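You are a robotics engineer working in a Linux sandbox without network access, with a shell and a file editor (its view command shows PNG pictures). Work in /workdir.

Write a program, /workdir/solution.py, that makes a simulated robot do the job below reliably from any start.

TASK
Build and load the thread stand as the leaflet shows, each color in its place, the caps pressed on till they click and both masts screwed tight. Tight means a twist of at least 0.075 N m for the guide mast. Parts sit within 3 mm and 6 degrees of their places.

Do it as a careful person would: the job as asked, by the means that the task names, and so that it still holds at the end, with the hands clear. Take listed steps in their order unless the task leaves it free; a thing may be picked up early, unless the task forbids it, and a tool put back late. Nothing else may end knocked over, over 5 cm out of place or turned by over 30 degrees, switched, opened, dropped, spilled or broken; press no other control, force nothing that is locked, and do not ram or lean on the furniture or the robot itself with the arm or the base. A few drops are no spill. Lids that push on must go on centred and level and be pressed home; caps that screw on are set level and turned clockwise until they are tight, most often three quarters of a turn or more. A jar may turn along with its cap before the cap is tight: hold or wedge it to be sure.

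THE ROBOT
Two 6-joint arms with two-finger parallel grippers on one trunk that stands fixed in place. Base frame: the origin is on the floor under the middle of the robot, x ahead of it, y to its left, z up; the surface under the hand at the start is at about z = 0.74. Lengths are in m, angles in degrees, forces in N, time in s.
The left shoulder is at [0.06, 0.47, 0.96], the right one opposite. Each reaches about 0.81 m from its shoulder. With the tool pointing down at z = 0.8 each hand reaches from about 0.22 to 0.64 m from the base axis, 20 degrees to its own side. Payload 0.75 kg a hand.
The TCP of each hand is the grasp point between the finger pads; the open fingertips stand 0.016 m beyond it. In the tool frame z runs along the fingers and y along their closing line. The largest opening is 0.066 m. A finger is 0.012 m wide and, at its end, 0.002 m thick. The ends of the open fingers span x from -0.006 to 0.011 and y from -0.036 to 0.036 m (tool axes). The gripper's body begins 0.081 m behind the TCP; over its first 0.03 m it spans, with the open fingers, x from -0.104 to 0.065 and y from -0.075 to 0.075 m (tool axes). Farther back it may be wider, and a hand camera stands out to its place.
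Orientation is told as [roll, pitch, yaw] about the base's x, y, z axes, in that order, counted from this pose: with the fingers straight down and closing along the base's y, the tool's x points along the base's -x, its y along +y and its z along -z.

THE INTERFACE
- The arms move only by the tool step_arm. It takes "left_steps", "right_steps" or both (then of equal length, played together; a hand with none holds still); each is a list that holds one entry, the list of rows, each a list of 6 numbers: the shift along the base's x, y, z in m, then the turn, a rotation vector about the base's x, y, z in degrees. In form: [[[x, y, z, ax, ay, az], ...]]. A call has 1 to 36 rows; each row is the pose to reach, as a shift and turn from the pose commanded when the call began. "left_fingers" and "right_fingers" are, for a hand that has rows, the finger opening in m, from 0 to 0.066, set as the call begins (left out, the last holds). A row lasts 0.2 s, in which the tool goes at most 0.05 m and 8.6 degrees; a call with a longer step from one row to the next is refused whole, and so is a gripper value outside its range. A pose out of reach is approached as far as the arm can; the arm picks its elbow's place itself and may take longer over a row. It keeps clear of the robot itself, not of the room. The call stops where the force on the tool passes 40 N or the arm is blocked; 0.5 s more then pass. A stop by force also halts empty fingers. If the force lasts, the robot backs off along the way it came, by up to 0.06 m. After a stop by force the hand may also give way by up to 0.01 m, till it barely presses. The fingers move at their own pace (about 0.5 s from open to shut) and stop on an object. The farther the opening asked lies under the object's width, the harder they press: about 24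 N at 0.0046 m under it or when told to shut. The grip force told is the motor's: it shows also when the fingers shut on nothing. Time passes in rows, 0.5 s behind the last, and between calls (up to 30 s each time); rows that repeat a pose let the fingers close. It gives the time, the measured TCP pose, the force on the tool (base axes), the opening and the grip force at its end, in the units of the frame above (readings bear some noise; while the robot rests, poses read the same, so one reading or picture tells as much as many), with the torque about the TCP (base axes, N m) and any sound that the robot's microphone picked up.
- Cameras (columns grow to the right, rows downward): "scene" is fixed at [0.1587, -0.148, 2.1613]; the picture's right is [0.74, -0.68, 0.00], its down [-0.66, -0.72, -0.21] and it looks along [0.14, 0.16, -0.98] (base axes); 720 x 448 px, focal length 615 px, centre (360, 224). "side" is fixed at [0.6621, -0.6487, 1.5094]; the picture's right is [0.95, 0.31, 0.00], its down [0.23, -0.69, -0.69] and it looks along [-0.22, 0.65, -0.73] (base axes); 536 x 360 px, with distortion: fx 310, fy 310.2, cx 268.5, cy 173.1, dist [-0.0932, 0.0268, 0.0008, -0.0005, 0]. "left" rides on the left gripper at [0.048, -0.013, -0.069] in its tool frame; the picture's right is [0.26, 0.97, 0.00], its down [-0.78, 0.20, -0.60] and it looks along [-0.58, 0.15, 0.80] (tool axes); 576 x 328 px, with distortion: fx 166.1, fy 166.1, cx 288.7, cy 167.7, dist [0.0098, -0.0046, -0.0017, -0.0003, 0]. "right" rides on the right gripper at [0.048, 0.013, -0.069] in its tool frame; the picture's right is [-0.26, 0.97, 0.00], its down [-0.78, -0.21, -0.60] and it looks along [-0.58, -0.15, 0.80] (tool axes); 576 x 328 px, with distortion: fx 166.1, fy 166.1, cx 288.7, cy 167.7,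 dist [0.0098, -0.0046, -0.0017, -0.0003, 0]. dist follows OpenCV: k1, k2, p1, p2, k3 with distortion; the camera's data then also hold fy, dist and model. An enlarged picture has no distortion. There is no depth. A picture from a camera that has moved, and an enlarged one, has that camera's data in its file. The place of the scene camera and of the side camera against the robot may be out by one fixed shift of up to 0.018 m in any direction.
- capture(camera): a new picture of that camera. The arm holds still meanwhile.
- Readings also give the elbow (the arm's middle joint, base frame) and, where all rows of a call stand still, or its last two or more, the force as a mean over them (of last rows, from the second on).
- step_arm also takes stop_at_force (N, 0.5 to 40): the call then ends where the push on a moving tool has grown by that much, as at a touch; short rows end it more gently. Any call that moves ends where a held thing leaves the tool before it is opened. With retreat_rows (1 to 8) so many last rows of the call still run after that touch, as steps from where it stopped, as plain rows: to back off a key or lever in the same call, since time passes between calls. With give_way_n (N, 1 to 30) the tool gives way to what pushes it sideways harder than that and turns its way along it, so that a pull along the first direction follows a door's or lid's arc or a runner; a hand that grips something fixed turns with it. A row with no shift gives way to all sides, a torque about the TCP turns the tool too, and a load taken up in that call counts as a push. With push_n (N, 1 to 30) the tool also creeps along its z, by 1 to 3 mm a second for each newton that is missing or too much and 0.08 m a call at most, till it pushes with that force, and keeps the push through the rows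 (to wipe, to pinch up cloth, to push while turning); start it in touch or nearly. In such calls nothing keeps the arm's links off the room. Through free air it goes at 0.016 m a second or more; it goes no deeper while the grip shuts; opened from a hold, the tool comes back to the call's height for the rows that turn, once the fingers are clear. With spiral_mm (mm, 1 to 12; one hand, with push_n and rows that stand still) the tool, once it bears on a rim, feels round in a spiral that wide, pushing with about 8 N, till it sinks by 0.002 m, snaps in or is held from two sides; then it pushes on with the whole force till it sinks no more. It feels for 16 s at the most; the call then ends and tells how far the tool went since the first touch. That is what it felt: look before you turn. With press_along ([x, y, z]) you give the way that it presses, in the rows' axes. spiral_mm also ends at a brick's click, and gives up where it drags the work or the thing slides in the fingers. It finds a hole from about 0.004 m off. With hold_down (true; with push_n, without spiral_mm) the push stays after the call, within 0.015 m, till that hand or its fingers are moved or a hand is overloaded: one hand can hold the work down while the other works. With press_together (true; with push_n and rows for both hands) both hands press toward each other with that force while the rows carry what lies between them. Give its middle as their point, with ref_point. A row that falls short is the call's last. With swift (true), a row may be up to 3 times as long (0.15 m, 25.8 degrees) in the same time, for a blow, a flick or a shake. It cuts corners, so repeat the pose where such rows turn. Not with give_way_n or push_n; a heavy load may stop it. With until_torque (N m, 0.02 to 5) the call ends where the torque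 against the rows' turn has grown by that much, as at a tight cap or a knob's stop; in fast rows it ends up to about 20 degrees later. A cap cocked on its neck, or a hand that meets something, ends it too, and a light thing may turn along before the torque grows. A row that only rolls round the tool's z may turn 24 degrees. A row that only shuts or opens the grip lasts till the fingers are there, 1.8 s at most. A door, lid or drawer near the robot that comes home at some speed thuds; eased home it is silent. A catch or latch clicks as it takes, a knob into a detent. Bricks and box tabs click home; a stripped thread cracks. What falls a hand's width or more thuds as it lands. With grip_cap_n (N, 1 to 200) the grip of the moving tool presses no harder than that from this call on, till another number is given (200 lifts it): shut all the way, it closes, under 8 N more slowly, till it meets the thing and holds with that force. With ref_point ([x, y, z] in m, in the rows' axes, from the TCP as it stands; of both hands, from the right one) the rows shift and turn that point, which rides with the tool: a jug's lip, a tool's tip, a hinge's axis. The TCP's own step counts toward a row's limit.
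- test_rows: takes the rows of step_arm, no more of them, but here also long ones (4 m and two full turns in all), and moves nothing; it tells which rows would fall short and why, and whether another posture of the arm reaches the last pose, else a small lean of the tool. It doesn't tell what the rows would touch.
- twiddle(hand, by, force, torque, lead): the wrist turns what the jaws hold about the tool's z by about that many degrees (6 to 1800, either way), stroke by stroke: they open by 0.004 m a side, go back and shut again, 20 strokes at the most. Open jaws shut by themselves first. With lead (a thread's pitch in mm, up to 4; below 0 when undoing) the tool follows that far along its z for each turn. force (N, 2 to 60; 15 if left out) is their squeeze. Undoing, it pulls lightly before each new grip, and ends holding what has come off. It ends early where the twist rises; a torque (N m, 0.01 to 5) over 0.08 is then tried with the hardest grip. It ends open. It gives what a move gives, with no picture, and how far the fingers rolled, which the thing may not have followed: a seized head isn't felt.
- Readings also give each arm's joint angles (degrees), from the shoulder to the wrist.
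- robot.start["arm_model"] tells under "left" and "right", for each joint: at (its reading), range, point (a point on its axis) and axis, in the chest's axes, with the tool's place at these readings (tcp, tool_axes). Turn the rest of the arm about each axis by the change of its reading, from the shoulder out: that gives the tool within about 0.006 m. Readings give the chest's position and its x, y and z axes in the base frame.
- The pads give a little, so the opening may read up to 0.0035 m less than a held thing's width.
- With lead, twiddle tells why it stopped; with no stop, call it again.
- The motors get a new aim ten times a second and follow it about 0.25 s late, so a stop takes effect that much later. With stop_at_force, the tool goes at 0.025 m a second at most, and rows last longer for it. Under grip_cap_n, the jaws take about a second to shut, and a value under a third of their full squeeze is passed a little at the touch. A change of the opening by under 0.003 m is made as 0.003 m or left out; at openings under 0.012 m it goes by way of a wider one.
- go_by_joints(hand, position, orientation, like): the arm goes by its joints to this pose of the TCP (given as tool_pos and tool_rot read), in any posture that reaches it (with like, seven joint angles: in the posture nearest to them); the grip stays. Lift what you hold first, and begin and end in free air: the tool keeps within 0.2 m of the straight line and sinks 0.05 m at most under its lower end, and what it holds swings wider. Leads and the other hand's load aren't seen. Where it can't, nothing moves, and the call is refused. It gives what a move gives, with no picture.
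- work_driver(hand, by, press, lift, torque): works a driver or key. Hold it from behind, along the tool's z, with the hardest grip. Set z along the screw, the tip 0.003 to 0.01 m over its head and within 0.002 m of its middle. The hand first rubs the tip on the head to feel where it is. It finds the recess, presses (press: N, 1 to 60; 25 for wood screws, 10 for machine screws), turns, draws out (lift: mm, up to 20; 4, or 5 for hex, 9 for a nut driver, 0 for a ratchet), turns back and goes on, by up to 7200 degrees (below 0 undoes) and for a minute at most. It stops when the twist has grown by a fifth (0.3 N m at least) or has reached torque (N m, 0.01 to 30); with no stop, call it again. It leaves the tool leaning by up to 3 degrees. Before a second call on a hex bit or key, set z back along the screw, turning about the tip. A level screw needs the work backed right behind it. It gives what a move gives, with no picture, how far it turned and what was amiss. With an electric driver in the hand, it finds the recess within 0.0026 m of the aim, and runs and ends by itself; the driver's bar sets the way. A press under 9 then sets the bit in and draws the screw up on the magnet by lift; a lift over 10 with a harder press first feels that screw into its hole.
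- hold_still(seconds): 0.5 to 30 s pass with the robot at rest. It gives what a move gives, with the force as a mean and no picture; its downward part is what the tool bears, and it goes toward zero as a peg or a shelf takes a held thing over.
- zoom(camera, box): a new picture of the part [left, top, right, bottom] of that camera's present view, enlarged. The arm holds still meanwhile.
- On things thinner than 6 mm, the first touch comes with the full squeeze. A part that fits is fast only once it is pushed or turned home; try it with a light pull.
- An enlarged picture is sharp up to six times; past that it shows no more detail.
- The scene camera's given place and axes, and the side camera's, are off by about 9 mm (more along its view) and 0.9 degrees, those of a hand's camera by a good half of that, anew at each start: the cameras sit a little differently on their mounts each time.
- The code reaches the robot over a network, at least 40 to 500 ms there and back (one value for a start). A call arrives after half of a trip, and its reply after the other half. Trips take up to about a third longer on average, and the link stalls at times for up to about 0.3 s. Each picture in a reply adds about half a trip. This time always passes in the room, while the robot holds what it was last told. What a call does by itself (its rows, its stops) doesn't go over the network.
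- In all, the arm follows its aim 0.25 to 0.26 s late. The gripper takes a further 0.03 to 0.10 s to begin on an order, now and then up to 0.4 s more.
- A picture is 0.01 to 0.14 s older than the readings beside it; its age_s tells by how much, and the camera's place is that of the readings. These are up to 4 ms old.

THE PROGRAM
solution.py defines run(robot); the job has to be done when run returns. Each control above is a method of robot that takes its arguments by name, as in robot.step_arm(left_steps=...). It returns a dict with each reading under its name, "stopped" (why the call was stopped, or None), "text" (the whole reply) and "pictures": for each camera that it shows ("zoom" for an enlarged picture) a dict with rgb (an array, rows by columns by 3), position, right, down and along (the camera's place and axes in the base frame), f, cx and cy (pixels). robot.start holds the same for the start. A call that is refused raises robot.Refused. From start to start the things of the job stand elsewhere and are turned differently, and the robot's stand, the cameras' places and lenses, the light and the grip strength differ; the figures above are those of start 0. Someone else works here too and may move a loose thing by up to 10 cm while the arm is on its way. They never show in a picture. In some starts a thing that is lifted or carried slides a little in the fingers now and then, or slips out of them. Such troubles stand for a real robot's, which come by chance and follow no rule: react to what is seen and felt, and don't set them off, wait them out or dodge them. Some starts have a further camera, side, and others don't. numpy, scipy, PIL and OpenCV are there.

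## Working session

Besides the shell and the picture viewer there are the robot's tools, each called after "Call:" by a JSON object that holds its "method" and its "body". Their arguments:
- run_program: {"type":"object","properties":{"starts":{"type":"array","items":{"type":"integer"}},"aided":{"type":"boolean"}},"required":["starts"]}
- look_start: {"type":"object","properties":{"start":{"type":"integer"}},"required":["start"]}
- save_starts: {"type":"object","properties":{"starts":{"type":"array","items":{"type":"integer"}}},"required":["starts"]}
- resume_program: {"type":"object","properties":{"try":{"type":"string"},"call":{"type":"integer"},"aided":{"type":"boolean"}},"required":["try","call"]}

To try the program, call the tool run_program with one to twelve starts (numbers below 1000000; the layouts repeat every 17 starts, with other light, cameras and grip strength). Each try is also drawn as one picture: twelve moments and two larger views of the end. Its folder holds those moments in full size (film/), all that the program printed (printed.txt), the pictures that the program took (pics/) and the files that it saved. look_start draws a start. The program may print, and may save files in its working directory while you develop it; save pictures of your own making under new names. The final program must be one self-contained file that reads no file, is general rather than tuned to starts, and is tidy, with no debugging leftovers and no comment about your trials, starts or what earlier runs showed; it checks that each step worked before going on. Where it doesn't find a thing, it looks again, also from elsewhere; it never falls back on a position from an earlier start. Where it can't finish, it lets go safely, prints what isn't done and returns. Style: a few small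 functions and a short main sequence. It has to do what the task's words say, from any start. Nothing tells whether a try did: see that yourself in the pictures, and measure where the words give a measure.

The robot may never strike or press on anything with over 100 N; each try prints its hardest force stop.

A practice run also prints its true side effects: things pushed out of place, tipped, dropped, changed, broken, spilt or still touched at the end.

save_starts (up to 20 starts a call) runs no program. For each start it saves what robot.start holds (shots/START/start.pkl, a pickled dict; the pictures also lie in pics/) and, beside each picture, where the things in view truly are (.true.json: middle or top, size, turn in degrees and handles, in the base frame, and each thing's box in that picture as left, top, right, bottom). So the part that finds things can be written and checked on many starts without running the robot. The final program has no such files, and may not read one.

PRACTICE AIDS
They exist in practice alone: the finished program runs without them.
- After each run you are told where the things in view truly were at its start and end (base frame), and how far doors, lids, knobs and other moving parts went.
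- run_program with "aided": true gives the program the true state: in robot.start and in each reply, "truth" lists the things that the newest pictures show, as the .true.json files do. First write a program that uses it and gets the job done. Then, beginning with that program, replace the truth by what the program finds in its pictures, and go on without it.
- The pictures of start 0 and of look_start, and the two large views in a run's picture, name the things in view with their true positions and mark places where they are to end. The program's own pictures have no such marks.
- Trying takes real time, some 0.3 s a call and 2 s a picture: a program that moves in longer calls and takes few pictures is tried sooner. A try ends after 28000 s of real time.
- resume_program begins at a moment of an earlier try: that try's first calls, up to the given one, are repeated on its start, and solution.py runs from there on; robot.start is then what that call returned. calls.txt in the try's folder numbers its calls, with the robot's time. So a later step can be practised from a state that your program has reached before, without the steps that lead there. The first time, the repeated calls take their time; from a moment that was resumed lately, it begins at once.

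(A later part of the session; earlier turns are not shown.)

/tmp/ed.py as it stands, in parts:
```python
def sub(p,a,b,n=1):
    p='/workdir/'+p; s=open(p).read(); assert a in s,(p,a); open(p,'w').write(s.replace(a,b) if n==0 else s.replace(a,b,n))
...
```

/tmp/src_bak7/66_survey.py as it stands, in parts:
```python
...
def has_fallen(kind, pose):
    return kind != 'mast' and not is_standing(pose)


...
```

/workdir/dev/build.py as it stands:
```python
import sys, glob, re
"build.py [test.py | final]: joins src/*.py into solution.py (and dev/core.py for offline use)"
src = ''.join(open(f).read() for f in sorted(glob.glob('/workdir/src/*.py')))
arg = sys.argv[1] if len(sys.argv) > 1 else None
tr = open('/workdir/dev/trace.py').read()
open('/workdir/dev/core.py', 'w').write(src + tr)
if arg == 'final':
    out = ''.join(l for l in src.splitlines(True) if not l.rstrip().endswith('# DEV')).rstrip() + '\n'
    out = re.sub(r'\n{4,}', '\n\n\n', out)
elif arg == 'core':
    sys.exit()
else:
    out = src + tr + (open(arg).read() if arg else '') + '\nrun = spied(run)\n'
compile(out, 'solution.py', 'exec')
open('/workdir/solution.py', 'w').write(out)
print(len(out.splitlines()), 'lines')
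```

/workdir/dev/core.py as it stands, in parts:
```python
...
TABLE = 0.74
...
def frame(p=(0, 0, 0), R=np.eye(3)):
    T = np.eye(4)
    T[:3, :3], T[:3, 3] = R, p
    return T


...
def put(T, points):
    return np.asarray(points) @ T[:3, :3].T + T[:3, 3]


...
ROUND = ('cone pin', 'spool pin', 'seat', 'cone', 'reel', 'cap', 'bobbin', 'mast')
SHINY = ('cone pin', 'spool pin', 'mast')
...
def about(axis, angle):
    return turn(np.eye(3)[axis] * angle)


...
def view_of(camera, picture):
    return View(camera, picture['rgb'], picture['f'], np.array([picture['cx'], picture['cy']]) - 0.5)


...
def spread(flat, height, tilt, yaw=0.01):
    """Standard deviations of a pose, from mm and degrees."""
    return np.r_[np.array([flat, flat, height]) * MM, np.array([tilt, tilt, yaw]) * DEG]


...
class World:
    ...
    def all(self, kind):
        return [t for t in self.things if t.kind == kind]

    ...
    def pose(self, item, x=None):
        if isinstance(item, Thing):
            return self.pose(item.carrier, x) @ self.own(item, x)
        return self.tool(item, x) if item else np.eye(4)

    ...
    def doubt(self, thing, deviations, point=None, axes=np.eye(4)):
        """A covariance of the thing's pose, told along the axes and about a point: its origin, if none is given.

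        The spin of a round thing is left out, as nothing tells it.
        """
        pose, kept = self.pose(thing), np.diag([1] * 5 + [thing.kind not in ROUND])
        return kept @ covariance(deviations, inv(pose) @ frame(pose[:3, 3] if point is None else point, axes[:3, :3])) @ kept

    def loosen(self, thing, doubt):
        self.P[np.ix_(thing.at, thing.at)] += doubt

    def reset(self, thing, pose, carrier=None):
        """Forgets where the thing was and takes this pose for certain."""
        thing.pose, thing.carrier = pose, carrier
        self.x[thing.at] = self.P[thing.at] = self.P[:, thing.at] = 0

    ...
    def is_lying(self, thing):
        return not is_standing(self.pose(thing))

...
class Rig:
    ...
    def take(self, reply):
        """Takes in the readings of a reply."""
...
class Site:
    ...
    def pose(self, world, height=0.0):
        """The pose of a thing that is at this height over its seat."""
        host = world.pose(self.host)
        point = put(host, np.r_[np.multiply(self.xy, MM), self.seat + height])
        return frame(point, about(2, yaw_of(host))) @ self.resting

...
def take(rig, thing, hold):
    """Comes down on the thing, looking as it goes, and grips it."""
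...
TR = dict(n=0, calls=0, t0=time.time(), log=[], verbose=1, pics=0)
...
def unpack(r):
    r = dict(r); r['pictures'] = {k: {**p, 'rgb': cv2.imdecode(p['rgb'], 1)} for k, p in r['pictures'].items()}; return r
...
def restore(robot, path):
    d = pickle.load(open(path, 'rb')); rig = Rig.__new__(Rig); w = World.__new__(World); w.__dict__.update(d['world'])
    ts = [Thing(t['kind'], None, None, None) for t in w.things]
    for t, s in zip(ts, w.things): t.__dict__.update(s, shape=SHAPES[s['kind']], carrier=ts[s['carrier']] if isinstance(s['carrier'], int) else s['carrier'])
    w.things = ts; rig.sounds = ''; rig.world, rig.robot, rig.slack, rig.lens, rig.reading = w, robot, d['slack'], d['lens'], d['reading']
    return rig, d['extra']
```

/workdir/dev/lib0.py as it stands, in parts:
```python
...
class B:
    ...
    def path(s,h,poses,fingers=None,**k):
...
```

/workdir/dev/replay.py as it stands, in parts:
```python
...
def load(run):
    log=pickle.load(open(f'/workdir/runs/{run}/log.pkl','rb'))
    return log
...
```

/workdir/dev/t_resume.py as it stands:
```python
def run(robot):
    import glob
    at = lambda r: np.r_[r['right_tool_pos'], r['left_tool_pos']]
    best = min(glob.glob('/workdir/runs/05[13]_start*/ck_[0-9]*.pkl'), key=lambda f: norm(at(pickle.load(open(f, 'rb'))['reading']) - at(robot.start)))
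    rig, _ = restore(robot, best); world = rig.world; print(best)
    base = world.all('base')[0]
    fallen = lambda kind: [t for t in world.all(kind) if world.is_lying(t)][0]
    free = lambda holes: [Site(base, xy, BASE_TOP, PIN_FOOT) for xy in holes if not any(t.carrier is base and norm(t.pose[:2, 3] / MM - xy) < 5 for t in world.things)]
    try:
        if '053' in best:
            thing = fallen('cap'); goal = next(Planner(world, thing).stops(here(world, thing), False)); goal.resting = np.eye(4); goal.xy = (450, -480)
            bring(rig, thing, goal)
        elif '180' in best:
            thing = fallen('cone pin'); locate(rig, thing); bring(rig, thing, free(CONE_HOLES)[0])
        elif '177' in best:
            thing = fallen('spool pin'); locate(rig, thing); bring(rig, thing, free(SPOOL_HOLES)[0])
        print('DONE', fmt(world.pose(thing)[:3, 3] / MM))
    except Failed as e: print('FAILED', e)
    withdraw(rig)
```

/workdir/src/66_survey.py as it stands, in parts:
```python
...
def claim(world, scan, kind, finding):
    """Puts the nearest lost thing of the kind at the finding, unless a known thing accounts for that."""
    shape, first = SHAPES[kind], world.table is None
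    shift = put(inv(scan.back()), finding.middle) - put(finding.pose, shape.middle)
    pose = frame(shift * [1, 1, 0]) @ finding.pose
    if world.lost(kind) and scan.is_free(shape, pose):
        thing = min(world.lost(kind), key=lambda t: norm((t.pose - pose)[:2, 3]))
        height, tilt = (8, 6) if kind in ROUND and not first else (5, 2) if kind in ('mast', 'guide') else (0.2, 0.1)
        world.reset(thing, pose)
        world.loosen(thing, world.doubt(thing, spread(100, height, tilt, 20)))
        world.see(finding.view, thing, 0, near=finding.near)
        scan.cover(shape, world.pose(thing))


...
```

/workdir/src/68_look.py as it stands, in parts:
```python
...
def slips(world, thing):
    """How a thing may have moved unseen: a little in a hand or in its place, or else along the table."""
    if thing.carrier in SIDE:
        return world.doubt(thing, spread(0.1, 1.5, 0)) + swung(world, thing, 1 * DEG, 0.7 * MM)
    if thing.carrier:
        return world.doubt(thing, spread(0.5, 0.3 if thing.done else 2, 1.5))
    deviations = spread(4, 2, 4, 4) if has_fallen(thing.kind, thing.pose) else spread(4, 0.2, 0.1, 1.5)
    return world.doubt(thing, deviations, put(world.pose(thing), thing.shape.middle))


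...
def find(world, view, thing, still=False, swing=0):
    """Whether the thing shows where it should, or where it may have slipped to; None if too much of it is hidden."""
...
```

Call:
{"method": "resume_program", "body": {"try": "053_start178", "call": 151}}

```text
start 178: the program ran to its end; ended at 1211 s after 449 calls; force stops 3, the hardest at 51 N; side effects: none; picture: runs/054_start178/film.png
truly, at the start (base frame, m): thread stand base middle [0.475, -0.112, 0.759], turned -89.0 degrees; cone pin middle [0.504, -0.313, 0.791], turned -91.0 degrees; cone seat middle [0.322, 0.061, 0.756], turned -141.0 degrees; thread cone middle [0.347, -0.083, 0.775], turned 138.0 degrees; cone pin middle [0.503, -0.363, 0.791], turned -91.0 degrees; cone seat middle [0.405, 0.36, 0.756], turned 118.0 degrees; thread cone middle [0.429, 0.118, 0.775], turned 162.0 degrees; cone pin middle [0.502, -0.413, 0.791], turned -91.0 degrees; cone seat middle [0.354, 0.14, 0.756], turned 63.0 degrees; thread cone middle [0.308, 0.265, 0.775], turned -35.0 degrees; spool pin middle [0.454, -0.337, 0.784], turned -91.0 degrees; thread reel middle [0.542, 0.247, 0.765], turned -25.0 degrees; spool pin middle [0.453, -0.387, 0.784], turned -91.0 degrees; thread reel middle [0.518, 0.093, 0.765], turned -133.0 degrees; wound bobbin middle [0.46, -0.469, 0.746], turned 147.0 degrees; thread guide middle [0.598, -0.085, 0.756], turned -92.0 degrees
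truly, at the end (base frame, m): thread stand base middle [0.475, -0.112, 0.759], turned -89.0 degrees; cone pin middle [0.504, -0.313, 0.791], turned -91.0 degrees; cone seat middle [0.339, 0.042, 0.756], turned -137.0 degrees; thread cone middle [0.347, -0.083, 0.775], turned 138.0 degrees; cone pin middle [0.503, -0.363, 0.791], turned -91.0 degrees; cone seat middle [0.405, 0.36, 0.756], turned 118.0 degrees; thread cone middle [0.432, 0.119, 0.775], turned 163.0 degrees; cone pin middle [0.502, -0.413, 0.791], turned -91.0 degrees; cone seat middle [0.354, 0.14, 0.756], turned 63.0 degrees; thread cone middle [0.308, 0.265, 0.775], turned -35.0 degrees; spool pin middle [0.454, -0.337, 0.784], turned -91.0 degrees; thread reel middle [0.542, 0.247, 0.765], turned -25.0 degrees; spool pin middle [0.453, -0.387, 0.784], turned -91.0 degrees; thread reel middle [0.518, 0.093, 0.765], turned -133.0 degrees; wound bobbin middle [0.483, -0.465, 0.746], turned 153.0 degrees; thread guide middle [0.598, -0.085, 0.756], turned -92.0 degrees
/workdir/runs/053_start178/ck_151.pkl
Trying again, as the cap does not go in.
Trying again, as the cap does not go in.
Trying again, as the cap does not sit in its place.
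Trying again, as the right arm was held up (stopped in row 3 (right hand): the force on the tool passed its li
Trying again, as the right fingers were stopped.
Trying again, as the cap does not sit in its place.
FAILED the right fingers were stopped
real time 1041 s, cpu 190 s, calls 449
```

Call:
{"method": "resume_program", "body": {"try": "051_start180", "call": 115}}

```text
start 180: the program ran to its end; ended at 458 s after 136 calls; force stops 0; side effects: none; picture: runs/055_start180/film.png
truly, at the start (base frame, m): thread stand base middle [0.461, -0.058, 0.759], turned -91.0 degrees; cone pin middle [0.46, -0.277, 0.791], turned -87.0 degrees; cone seat middle [0.402, 0.256, 0.756], turned -147.0 degrees; thread cone middle [0.286, 0.247, 0.775], turned -158.0 degrees; cone pin middle [0.463, -0.327, 0.791], turned -87.0 degrees; cone seat middle [0.323, 0.046, 0.756], turned -130.0 degrees; thread cone middle [0.456, 0.162, 0.775], turned 139.0 degrees; cone pin middle [0.465, -0.377, 0.791], turned -87.0 degrees; cone seat middle [0.329, 0.159, 0.756], turned 105.0 degrees; thread cone middle [0.364, 0.463, 0.775], turned -177.0 degrees; spool pin middle [0.411, -0.305, 0.784], turned -87.0 degrees; thread reel middle [0.57, 0.212, 0.765], turned 13.0 degrees; spool pin middle [0.414, -0.355, 0.784], turned -87.0 degrees; thread reel middle [0.502, 0.312, 0.765], turned -127.0 degrees; wound bobbin middle [0.655, -0.35, 0.746], turned 146.0 degrees; thread guide middle [0.605, -0.05, 0.756], turned -90.0 degrees
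truly, at the end (base frame, m): thread stand base middle [0.461, -0.058, 0.759], turned -91.0 degrees; cone pin middle [0.5, 0.014, 0.793], turned -75.0 degrees; cone seat middle [0.402, 0.256, 0.756], turned -147.0 degrees; thread cone middle [0.286, 0.247, 0.775], turned -158.0 degrees; cone pin middle [0.566, -0.136, 0.744], turned -39.0 degrees; cone seat middle [0.323, 0.046, 0.756], turned -130.0 degrees; thread cone middle [0.456, 0.162, 0.775], turned 139.0 degrees; cone pin middle [0.465, -0.377, 0.791], turned -86.0 degrees; cone seat middle [0.329, 0.159, 0.756], turned 105.0 degrees; thread cone middle [0.364, 0.463, 0.775], turned -177.0 degrees; spool pin middle [0.41, -0.305, 0.784], turned -86.0 degrees; thread reel middle [0.57, 0.212, 0.765], turned 13.0 degrees; spool pin middle [0.414, -0.355, 0.784], turned -86.0 degrees; thread reel middle [0.502, 0.312, 0.765], turned -127.0 degrees; wound bobbin middle [0.655, -0.35, 0.746], turned 146.0 degrees; thread guide middle [0.605, -0.05, 0.756], turned -90.0 degrees
/workdir/runs/051_start180/ck_115.pkl
Trying again, as the cone pin is not where it was.
Trying again, as the cone pin does not sit in its place.
Trying again, as the cone pin or its place is not where it was.
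Trying again, as the cone pin or its place is not where it was.
Trying again, as the cone pin or its place is not where it was.
Trying again, as the cone pin or its place is not where it was.
FAILED the cone pin or its place is not where it was
real time 354 s, cpu 67 s, calls 136
```

```bash
cd /workdir; grep -v " s [a-z_]* n" runs/054_start178/trace.txt | grep -v "see .* base" | cut -c1-140 | head -48; echo ......; grep -n "== leg\|Trying\|grip\|left cap" runs/054_start178/trace.txt | cut -c1-110 | tail -32
```

```text
/workdir/runs/053_start178/ck_151.pkl
#0 == leg cap right cost 2.2 stop  t322
   see 1 #2 r cap n124 sh 0.99 sur 0.9 d[1.4 0.2 -1.0] r[2.3 -2.2 0.0]
   see 2 #4 r cap n131 sh 0.98 sur 1.0 d[0.4 -0.2 -1.3] r[0.7 -3.5 0.0] MOVED 5
#5 at [-1.7 0.5 -1.5]
#6 grip cap 34.9
   see 3 #8 r cap n136 sh 0.88 sur 0.5 d[0.4 0.3 0.3] r[0.7 -0.8 0.0]
#8 == leg cap right cost 1.1 stop held t348
#10 swung right [-0.1 0.5 0.4 0.9 -0.3 -1.1]
   see 4 #12 r cap n135 sh 0.85 sur 0.3 d[-0.0 -0.0 -0.0] r[-0.3 0.2 -0.0]
   see 5 #14 r cap n135 sh 0.86 sur 0.2 d[-0.0 -0.0 -0.0] r[-0.2 0.2 -0.0]
#14 over [0.5 0.8 10.2]
#15 read [1.1 1.3 0.6] [-10.0 -3.6 18.6]
   see 6 #16 r cap n135 sh 0.85 sur 0.5 d[-0.0 -0.1 -0.2] r[-0.4 0.2 -0.0]
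#16 seen [1.1 1.3 0.7] entry 0
   see 7 #19 r cap n127 sh 0.90 sur 1.8 d[3.5 -0.7 -1.4] r[-1.3 -6.6 -0.0] MOVED 19
#19 left cap [-2.7 1.4 -0.5] tilt [30.4 -31.3]
#19 == leg cap right cost 1.1 stop  t380
#21 swung right [0.0 0.0 0.2 1.7 0.4 -1.7]
   see 8 #23 r cap n183 sh 0.90 sur 1.1 d[-1.8 2.0 -1.6] r[-1.4 -2.1 0.0]
   see 9 #25 r cap n166 sh 0.90 sur 0.1 d[0.4 -0.2 -0.1] r[0.0 -0.1 -0.0]
#26 at [-1.1 1.3 -0.6]
#27 grip cap 33.8
   see 10 #29 r cap n158 sh 0.91 sur 1.1 d[0.3 -0.1 -0.3] r[-0.4 -0.6 0.0]
#29 == leg cap right cost 0.6 stop held t400
#31 swung right [-0.1 -0.1 -0.2 -0.8 -0.3 0.8]
   see 11 #33 r cap n158 sh 0.92 sur 0.4 d[0.1 -0.0 0.1] r[-0.1 0.0 -0.0]
   see 12 #35 r cap n158 sh 0.92 sur 0.2 d[0.0 0.0 0.0] r[-0.0 0.0 0.0]
#35 over [1.3 -2.5 9.0]
#36 read [1.8 -1.1 1.2] [-7.2 1.5 12.0]
   see 13 #37 r cap n158 sh 0.92 sur 0.2 d[-0.0 -0.1 0.0] r[0.1 -0.2 0.0]
#37 seen [1.8 -1.1 1.2] entry 0
   see 14 #40 r cap n281 sh 0.88 sur 1.6 d[1.9 -6.6 1.8] r[-0.5 -0.2 -0.0]
#40 left cap [1.4 -5.1 -12.3] tilt [-0.1 0.5]
#40 == leg cap right cost 2.1 goal  t422
   see 15 #42 r cap n258 sh 0.86 sur 1.0 d[0.1 0.1 0.7] r[0.1 -0.0 -0.0]
   see 16 #44 r cap n303 sh 0.90 sur 0.8 d[-0.6 1.0 -0.2] r[0.1 0.1 -0.0]
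#45 at [-1.0 -1.8 -0.7]
#46 grip cap 14.9
   see 17 #48 r cap n291 sh 0.90 sur 0.5 d[0.3 -0.1 0.1] r[0.0 -0.3 0.0]
#48 == leg cap right cost 1.0 goal held t437
   see 18 #50 r cap n290 sh 0.90 sur 0.2 d[-0.0 0.0 0.0] r[0.0 -0.0 0.0]
   see 19 #52 r cap n292 sh 0.87 sur 0.4 d[0.1 0.0 0.0] r[0.0 -0.3 -0.0]
#52 over [2.5 0.1 13.1]
#53 read [8.5 -0.8 12.5] [-14.0 2.9 30.7]
#54 press 2.0  [-5.6 -0.9 13.7] [6.6 -2.4 -5.5]
#55 press 2.3  [-2.8 0.2 13.3] [-6.9 1.0 10.8]
#56 press 2.6  [-1.4 0.1 13.3] [-4.7 -0.1 11.0]
......
2:#0 == leg cap right cost 2.2 stop  t322
6:#6 grip cap 34.9
8:#8 == leg cap right cost 1.1 stop held t348
17:#19 left cap [-2.7 1.4 -0.5] tilt [30.4 -31.3]
18:#19 == leg cap right cost 1.1 stop  t380
23:#27 grip cap 33.8
25:#29 == leg cap right cost 0.6 stop held t400
34:#40 left cap [1.4 -5.1 -12.3] tilt [-0.1 0.5]
35:#40 == leg cap right cost 2.1 goal  t422
39:#46 grip cap 14.9
41:#48 == leg cap right cost 1.0 goal held t437
133:Trying again, as the cap does not go in.
152:#156 == leg cap right cost 1.5 goal held t609
245:Trying again, as the cap does not go in.
264:#267 == leg cap right cost 7.0 goal held t798
320:#325 left cap [4.4 -1.3 0.0] tilt [-1.5 -0.1]
321:Trying again, as the cap does not sit in its place.
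347:#343 == leg cap right cost 2.2 stop  t932
352:#351 grip cap 33.4
354:#353 == leg cap right cost 0.7 stop held t963
364:#364 left cap [-5.8 0.5 -2.2] tilt [0.1 -0.4]
365:#364 == leg cap right cost 1.8 stop  t995
371:Trying again, as the right arm was held up (stopped in row 3 (right hand): the force on the tool passed it
396:#387 == leg cap right cost 1.3 stop  t1047
404:Trying again, as the right fingers were stopped.
426:#407 == leg cap right cost 1.3 stop  t1095
434:#413 grip cap 34.9
437:#415 == leg cap right cost 0.8 stop held t1121
455:#426 left cap [1.8 -1.5 0.0] tilt [24.6 -32.8]
456:Trying again, as the cap does not sit in its place.
482:#442 == leg cap right cost 1.3 stop  t1182
```

```bash
cd /workdir && grep -v " s [a-z_]* n" runs/055_start180/trace.txt | cut -c1-125 | head -75
```

```text
/workdir/runs/051_start180/ck_115.pkl
   see 1 #2 r cone_pin n82 sh 0.65 sur 5.8 d[22.8 -10.8 -17.0] r[0.9 2.3 -0.1] MOVED 44
   see 2 #2 r cone_pin n79 sh 0.82 sur 4.8 d[36.3 -17.2 -27.8] r[0.2 1.1 -0.1] MOVED 140
   see 3 #4 r cone_pin n140 sh 0.88 sur 0.7 d[2.7 -0.4 0.2] r[-2.0 -2.0 0.0]
#4 == leg cone pin right cost 4.2 stop  t220
   see 4 #6 r cone_pin n104 sh 0.64 sur 2.5 d[-9.2 1.5 3.1] r[0.8 7.7 -0.0] MOVED 9
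   see 5 #8 r cone_pin n92 sh 0.62 sur 6.6 d[17.7 -1.3 -4.2] r[0.1 -3.7 0.1] MOVED 54
   see 6 #8 r cone_pin n82 sh 0.90 sur 4.1 d[24.3 -2.3 8.8] r[-0.3 -5.6 0.0] MOVED 88
Trying again, as the cone pin is not where it was.
   see 24 #20 r base n246 sh 0.72 sur 1.2 d[-0.2 -0.0 1.0] r[0.0 -0.1 0.1]
   see 25 #22 r cone_pin n86 sh 0.36 sur 1.7 d[6.5 1.1 -1.6] r[0.5 -5.6 0.0] MOVED 14
#22 == leg cone pin right cost 3.1 stop  t248
   see 26 #24 r cone_pin n86 sh 0.95 sur 4.8 d[6.4 0.2 -4.2] r[-0.7 5.7 0.0] MOVED 26
   see 27 #26 r cone_pin n99 sh 0.91 sur 1.5 d[0.5 1.2 -0.4] r[-0.5 2.7 0.0]
#27 at [-1.0 -0.4 -1.4]
#28 grip cone pin 6.6
   see 28 #30 r cone_pin n50 sh 0.82 sur 2.4 d[-2.1 0.4 -0.4] r[-0.5 3.4 -0.0]
#30 == leg cone pin right cost 0.3 stop held t263
   see 29 #32 r cone_pin n52 sh 0.93 sur 2.3 d[0.0 0.1 0.6] r[0.4 -2.6 0.0] MOVED 6
   see 30 #34 r cone_pin n49 sh 0.80 sur 1.9 d[1.7 0.4 -0.0] r[0.1 0.0 0.0]
#34 over [2.0 -0.0 10.3]
#35 read [-0.1 0.9 -2.7] [2.2 2.5 3.5]
   see 31 #36 r cone_pin n52 sh 0.96 sur 2.5 d[1.2 -0.3 0.2] r[0.1 -1.4 0.0]
#36 seen [-0.2 0.9 -3.0] entry 0
   see 32 #39 r cone_pin n86 sh 0.92 sur 7.4 d[13.4 1.8 -9.1] r[-0.8 4.7 0.0] MOVED 44
   see 33 #39 r cone_pin n88 sh 0.99 sur 4.1 d[16.9 2.3 -12.4] r[-0.6 3.8 0.0] MOVED 71
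#39 left cone pin [-0.2 0.9 0.0] tilt [-29.9 -48.9]
Trying again, as the cone pin does not sit in its place.
   see 51 #51 r base n257 sh 0.70 sur 1.2 d[-0.1 -0.3 0.9] r[-0.1 -0.1 0.1]
   see 52 #53 r cone_pin n85 sh 0.52 sur 1.1 d[1.9 3.7 -2.5] r[0.5 -1.6 0.0] MOVED 7
#53 == leg cone pin right cost 3.5 stop  t294
#55 swung right [0.1 -0.1 -0.1 -0.3 -0.9 0.1]
   see 53 #57 r cone_pin n121 sh 0.77 sur 5.2 d[11.1 1.4 -16.8] r[1.0 -4.9 0.0] MOVED 225
   see 54 #59 r cone_pin n144 sh 0.68 sur 2.4 d[-6.9 -1.6 5.2] r[-1.7 7.0 -0.0] MOVED 91
#60 at [-2.6 -0.4 -2.0]
#61 grip cone pin 6.6
   rethink cone pin d[18.6 0.6 -1.8] r[0.6 2.1 0.0] sh 0.42 -> 0.41 merit x1.26
   see 55 #63 r cone_pin n89 sh 0.41 sur 1.1 d[-1.5 0.4 -1.8] r[0.6 2.2 -0.0]
#63 == leg cone pin right cost 0.9 stop held t311
#65 swung right [-0.2 -0.1 -0.3 0.3 0.4 -0.5]
   see 56 #67 r base n49 sh 0.91 sur 0.9 d[-2.7 0.8 0.1] r[0.0 0.0 0.8]
   see 57 #68 r base n50 sh 0.91 sur 2.1 d[-0.1 0.2 1.1] r[0.1 -0.0 0.0]
   rethink cone pin d[-2.1 -0.4 -20.0] r[-0.1 2.0 -0.0] sh 0.26 -> 0.28 merit x5.47
   see 58 #68 r cone_pin n82 sh 0.26 sur 1.4 d[0.0 -0.1 -0.0] r[-0.0 1.0 -0.0]
Trying again, as the cone pin or its place is not where it was.
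   rethink cone pin d[49.2 0.7 15.3] r[0.6 -42.2 0.3] sh 0.32 -> 0.43 merit x3.24
   see 59 #70 r cone_pin n139 sh 0.44 sur 1.8 d[9.9 0.3 3.8] r[0.2 -3.2 -0.2]
   see 76 #82 l base n264 sh 0.82 sur 0.4 d[-0.2 0.2 0.2] r[0.1 -0.1 -0.0]
#82 == leg cone pin right cost 0.9 stop held t343
   see 77 #85 r base n103 sh 0.56 sur 0.8 d[0.2 -0.2 0.5] r[-0.1 0.1 -0.1]
   see 78 #86 r base n89 sh 0.69 sur 3.8 d[-0.6 -0.1 -0.1] r[-0.0 0.2 0.1]
   rethink cone pin d[-2.4 0.6 -28.0] r[0.5 1.3 -0.3] sh 0.09 -> 0.38 merit x3125.70
   see 79 #86 r cone_pin n179 sh 0.09 sur 1.6 d[-1.7 0.3 -0.8] r[0.1 1.0 -0.1] MOVED 45
Trying again, as the cone pin or its place is not where it was.
   rethink cone pin d[-61.9 -0.9 -6.7] r[-0.6 39.0 -0.4] sh 0.13 -> 0.33 merit x1116.82
   see 80 #88 r cone_pin n175 sh 0.13 sur 2.6 d[-1.9 1.0 -3.5] r[0.2 1.1 -0.1]
   see 81 #90 r base n127 sh 0.76 sur 0.6 d[0.7 0.6 0.2] r[0.1 0.1 -0.0]
   see 82 #91 r base n70 sh 0.67 sur 1.8 d[0.2 -0.2 -0.1] r[0.0 0.1 0.0]
   rethink cone pin d[0.9 2.5 -20.4] r[1.0 -1.6 -0.6] sh 0.15 -> 0.34 merit x1356.30
   see 83 #91 r cone_pin n178 sh 0.15 sur 5.0 d[0.5 2.1 -2.4] r[0.7 -0.1 -0.4]
Trying again, as the cone pin or its place is not where it was.
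   see 84 #93 r cone_pin n180 sh 0.40 sur 3.7 d[24.3 0.3 2.6] r[0.1 -13.4 0.0]
   see 101 #106 l base n276 sh 0.78 sur 0.4 d[-0.5 0.5 0.0] r[0.0 0.1 -0.0]
#106 == leg cone pin right cost 0.2 stop held t396
   see 102 #110 r base n95 sh 0.64 sur 0.6 d[0.6 -0.5 0.2] r[-0.1 -0.0 -0.0]
   see 103 #111 r base n62 sh 0.64 sur 1.1 d[-0.0 0.3 -0.3] r[-0.0 -0.0 -0.0]
   rethink cone pin d[-1.1 -2.3 -26.0] r[-0.4 -0.3 0.4] sh 0.01 -> 0.29 merit x1002.29
   see 104 #111 r cone_pin n204 sh 0.01 sur 1.0 d[-0.8 -0.0 -1.5] r[0.0 0.2 0.0]
Trying again, as the cone pin or its place is not where it was.
   see 105 #113 r cone_pin n162 sh 0.11 sur 1.4 d[4.8 0.3 -3.5] r[-0.0 -3.1 0.0]
   see 106 #115 r base n83 sh 0.50 sur 0.4 d[0.7 0.3 -0.1] r[0.0 0.0 -0.0]
   see 107 #115 r base n83 sh 0.51 sur 0.4 d[0.7 0.3 -0.0] r[0.1 0.1 0.0]
   see 108 #116 r base n43 sh 0.37 sur 0.8 d[0.7 0.0 -0.3] r[0.0 -0.1 -0.1]
   rethink cone pin d[-1.0 0.6 -29.2] r[0.3 0.5 -0.2] sh 0.12 -> 0.34 merit x2712.20
   see 109 #116 r cone_pin n192 sh 0.12 sur 1.9 d[-1.1 0.6 -7.8] r[0.0 -1.3 0.0]
```

```bash
cd /workdir && python - <<'E'
import cv2,numpy as np,glob
ims=[cv2.imread('runs/055_start180/see_%04d.jpg'%n) for n in (2,3,6,33,55,58)]
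ims=[cv2.resize(i,(576,328)) for i in ims]
cv2.imwrite('/tmp/b.png',np.vstack([np.hstack(ims[:2]),np.hstack(ims[2:4]),np.hstack(ims[4:])]))
E
cat src/40_vision.py | sed -n '/^def fit/,$p'
```

```text
def fit(view, shape, C, spread, hiders=()):
    """Fits a shape that is expected at the pose C with this covariance; as refine, but searches first."""
    points, uv, normals = view.outline(shape, C, hiders)
    if len(points) < 12:
        return NO_FIT
    slopes = pixel_slopes(view, C, points)
    J, prior = slopes.mean(0), np.linalg.inv(spread)
    gain = spread @ J.T @ np.linalg.inv(J @ spread @ J.T + 0.1 * np.eye(2))
    left = spread - gain @ J @ spread
    rest = np.sqrt(np.einsum('nai,ij,naj->n', slopes, left, slopes).mean())
    count = int(min(rest ** 2 / 2, 60))
    draws = np.random.default_rng(0).multivariate_normal(np.zeros(6), left, count, check_valid='ignore')
    starts = [(np.inf, np.zeros(6))]
    for x in np.vstack([np.zeros(6), draws]):
        uv, normals = view.outline(shape, C @ twist(x), hiders)[1:]
        if len(uv) >= 12:
            starts += [(merit, x + gain @ shift) for merit, shift in view.slide(uv, normals, J @ spread @ J.T)]
    reaches = [r for r in (10, 7, 5) if r < 2.5 * rest] + [3, 2.5, 2, 2]
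    fits = [refine(view, shape, C, prior, x, hiders, reaches)
            for _, x in sorted(starts, key=lambda s: -s[0])[:4 + count // 6]]
    return max(fits, key=lambda f: f.merit)
```

View /tmp/b.png

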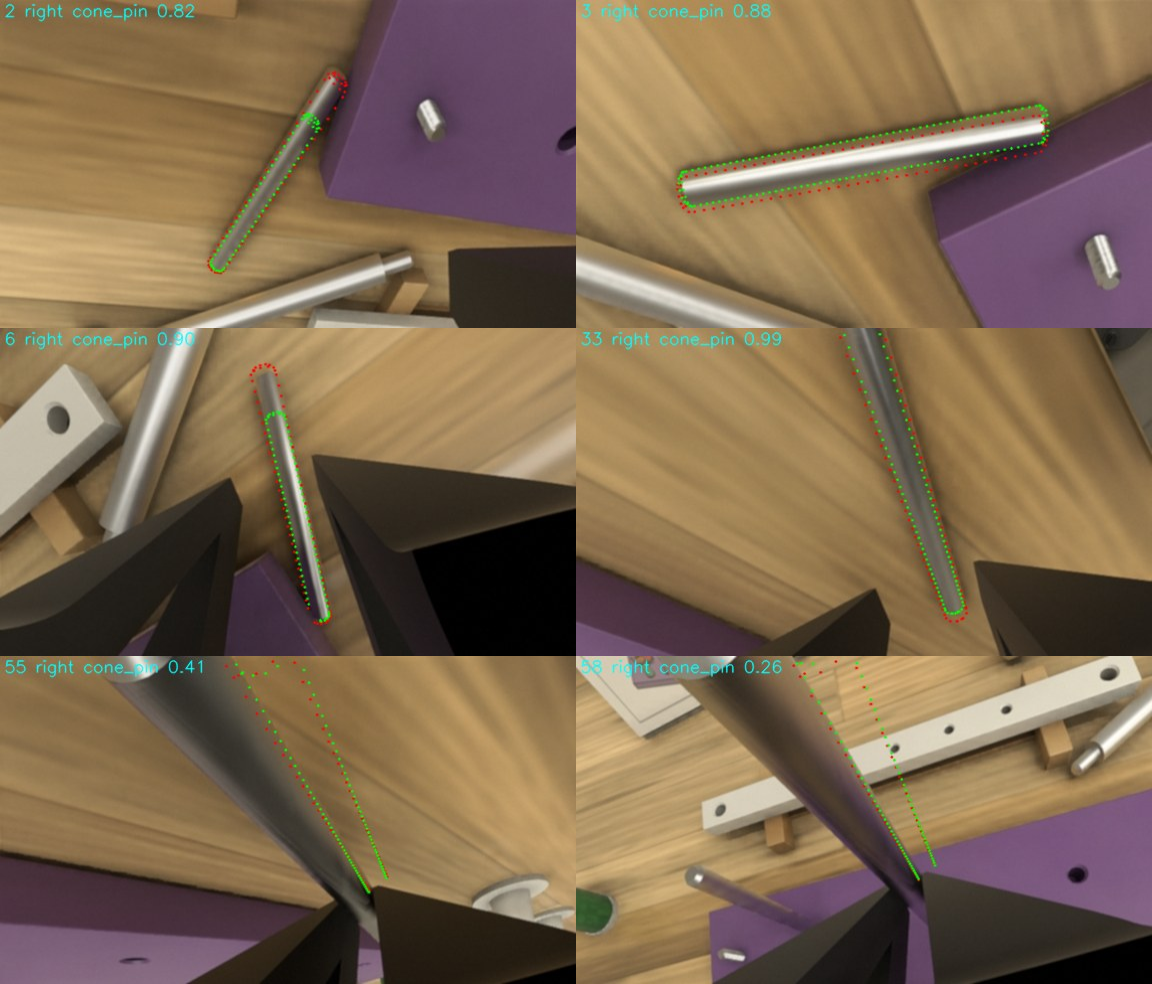

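```bash
cd /workdir && python - <<'E'
exec(open('/tmp/ed.py').read())
sub('src/66_survey.py',"""        height, tilt = (8, 6) if kind in ROUND and not first else (5, 2) if kind in ('mast', 'guide') else (0.2, 0.1)
""","""        may_lean = kind in ROUND and 'pin' not in kind and not first
        height, tilt = (8, 6) if may_lean else (5, 2) if kind in ('mast', 'guide') else (0.2, 0.1)
""")
sub('src/68_look.py',"""    deviations = spread(4, 2, 4, 4) if has_fallen(thing.kind, thing.pose) else spread(4, 0.2, 0.1, 1.5)
""","""    may_lean = world.is_lying(thing) and thing.kind not in SHINY
    deviations = spread(4, 2, 4, 4) if may_lean else spread(4, 0.2, 0.1, 1.5)
""")
E
python dev/build.py core; cat > /tmp/t180.py <<'E'
import sys; sys.path.insert(0,'/tmp')
from cases import *
core.TR['draw']=0
rig,_=restore(None,'/workdir/runs/051_start180/ck_115.pkl'); w=rig.world
th=[t for t in w.all('cone pin') if w.is_lying(t)][0]
p=w.pose(th); p=frame([p[0,3],p[1,3],TABLE+.004],about(2,np.arctan2(p[1,2],p[0,2]))@about(1,np.pi/2))
w.reset(th,p); w.loosen(th,w.doubt(th,spread(3,.2,.1,1.5))); print(p[:3,3],p[:3,2])
log=load('055_start180')
for i,(n,a,r) in enumerate(log[1:28],1):
    if n=='zoom' and a['camera']=='right' and i in (2,4,6,8,22,24,26):
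        print(i,find(w,view_of('right',unpack(r)['pictures']['zoom']),th),put(w.pose(th),th.shape.middle),w.pose(th)[:3,2])
    elif 'left_tool_pos' in r: rig.take(r)
E
python /tmp/t180.py
```

```text
[ 0.583 -0.248  0.744] [-0.935  0.356  0.   ]
   see 1 #0 r cone_pin n82 sh 0.40 sur 1.2 d[1.0 0.9 0.9] r[1.5 -0.1 0.1]
2 True [ 0.541 -0.231  0.744] [-0.925  0.379  0.   ]
   see 2 #0 r cone_pin n140 sh 0.87 sur 1.7 d[1.3 0.4 -0.2] r[-1.9 -0.0 0.1] MOVED 7
4 True [ 0.541 -0.232  0.744] [-0.937  0.35   0.   ]
   see 3 #0 r cone_pin n103 sh 0.56 sur 0.6 d[-0.4 0.2 1.4] r[0.1 0.0 -0.0]
6 True [ 0.54  -0.232  0.744] [-0.936  0.351  0.   ]
   see 4 #0 r cone_pin n100 sh 0.50 sur 1.6 d[1.1 0.6 0.1] r[0.2 -0.1 0.0]
8 True [ 0.54  -0.232  0.744] [-0.936  0.352 -0.   ]
   see 5 #0 r cone_pin n90 sh 0.54 sur 0.6 d[0.7 -0.2 0.1] r[0.0 -0.1 0.0]
22 True [ 0.54  -0.232  0.744] [-0.936  0.352  0.   ]
   see 6 #0 r cone_pin n88 sh 0.55 sur 1.8 d[1.5 -0.2 0.4] r[0.2 -0.1 0.1]
24 True [ 0.54  -0.232  0.744] [-0.936  0.353 -0.   ]
   see 7 #0 r cone_pin n99 sh 0.77 sur 2.6 d[1.6 0.5 -1.5] r[-0.5 -0.0 0.1]
26 True [ 0.54  -0.232  0.744] [-0.936  0.352 -0.   ]
```

```bash
cd /workdir && python dev/build.py final && awk 'length>125{print FILENAME": "FNR" "length}' solution.py; grep -n "DEV\|trace(\|checkpoint\|TR\[" solution.py; python -m pyflakes solution.py 2>&1 | head; python - <<'E'
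import ast,builtins,re
src=open('/workdir/solution.py').read(); t=ast.parse(src)
names={n.id for n in ast.walk(t) if isinstance(n,ast.Name) and isinstance(n.ctx,ast.Load)}|{n.attr for n in ast.walk(t) if isinstance(n,ast.Attribute)}
defs=[n.name for n in ast.walk(t) if isinstance(n,(ast.FunctionDef,ast.ClassDef))]
print('unused',[d for d in defs if d not in names and not d.startswith('__')])
E
cp solution.py dev/final_056.py
```

```text
1998 lines
python3.13: No module named pyflakes
unused ['run']
```

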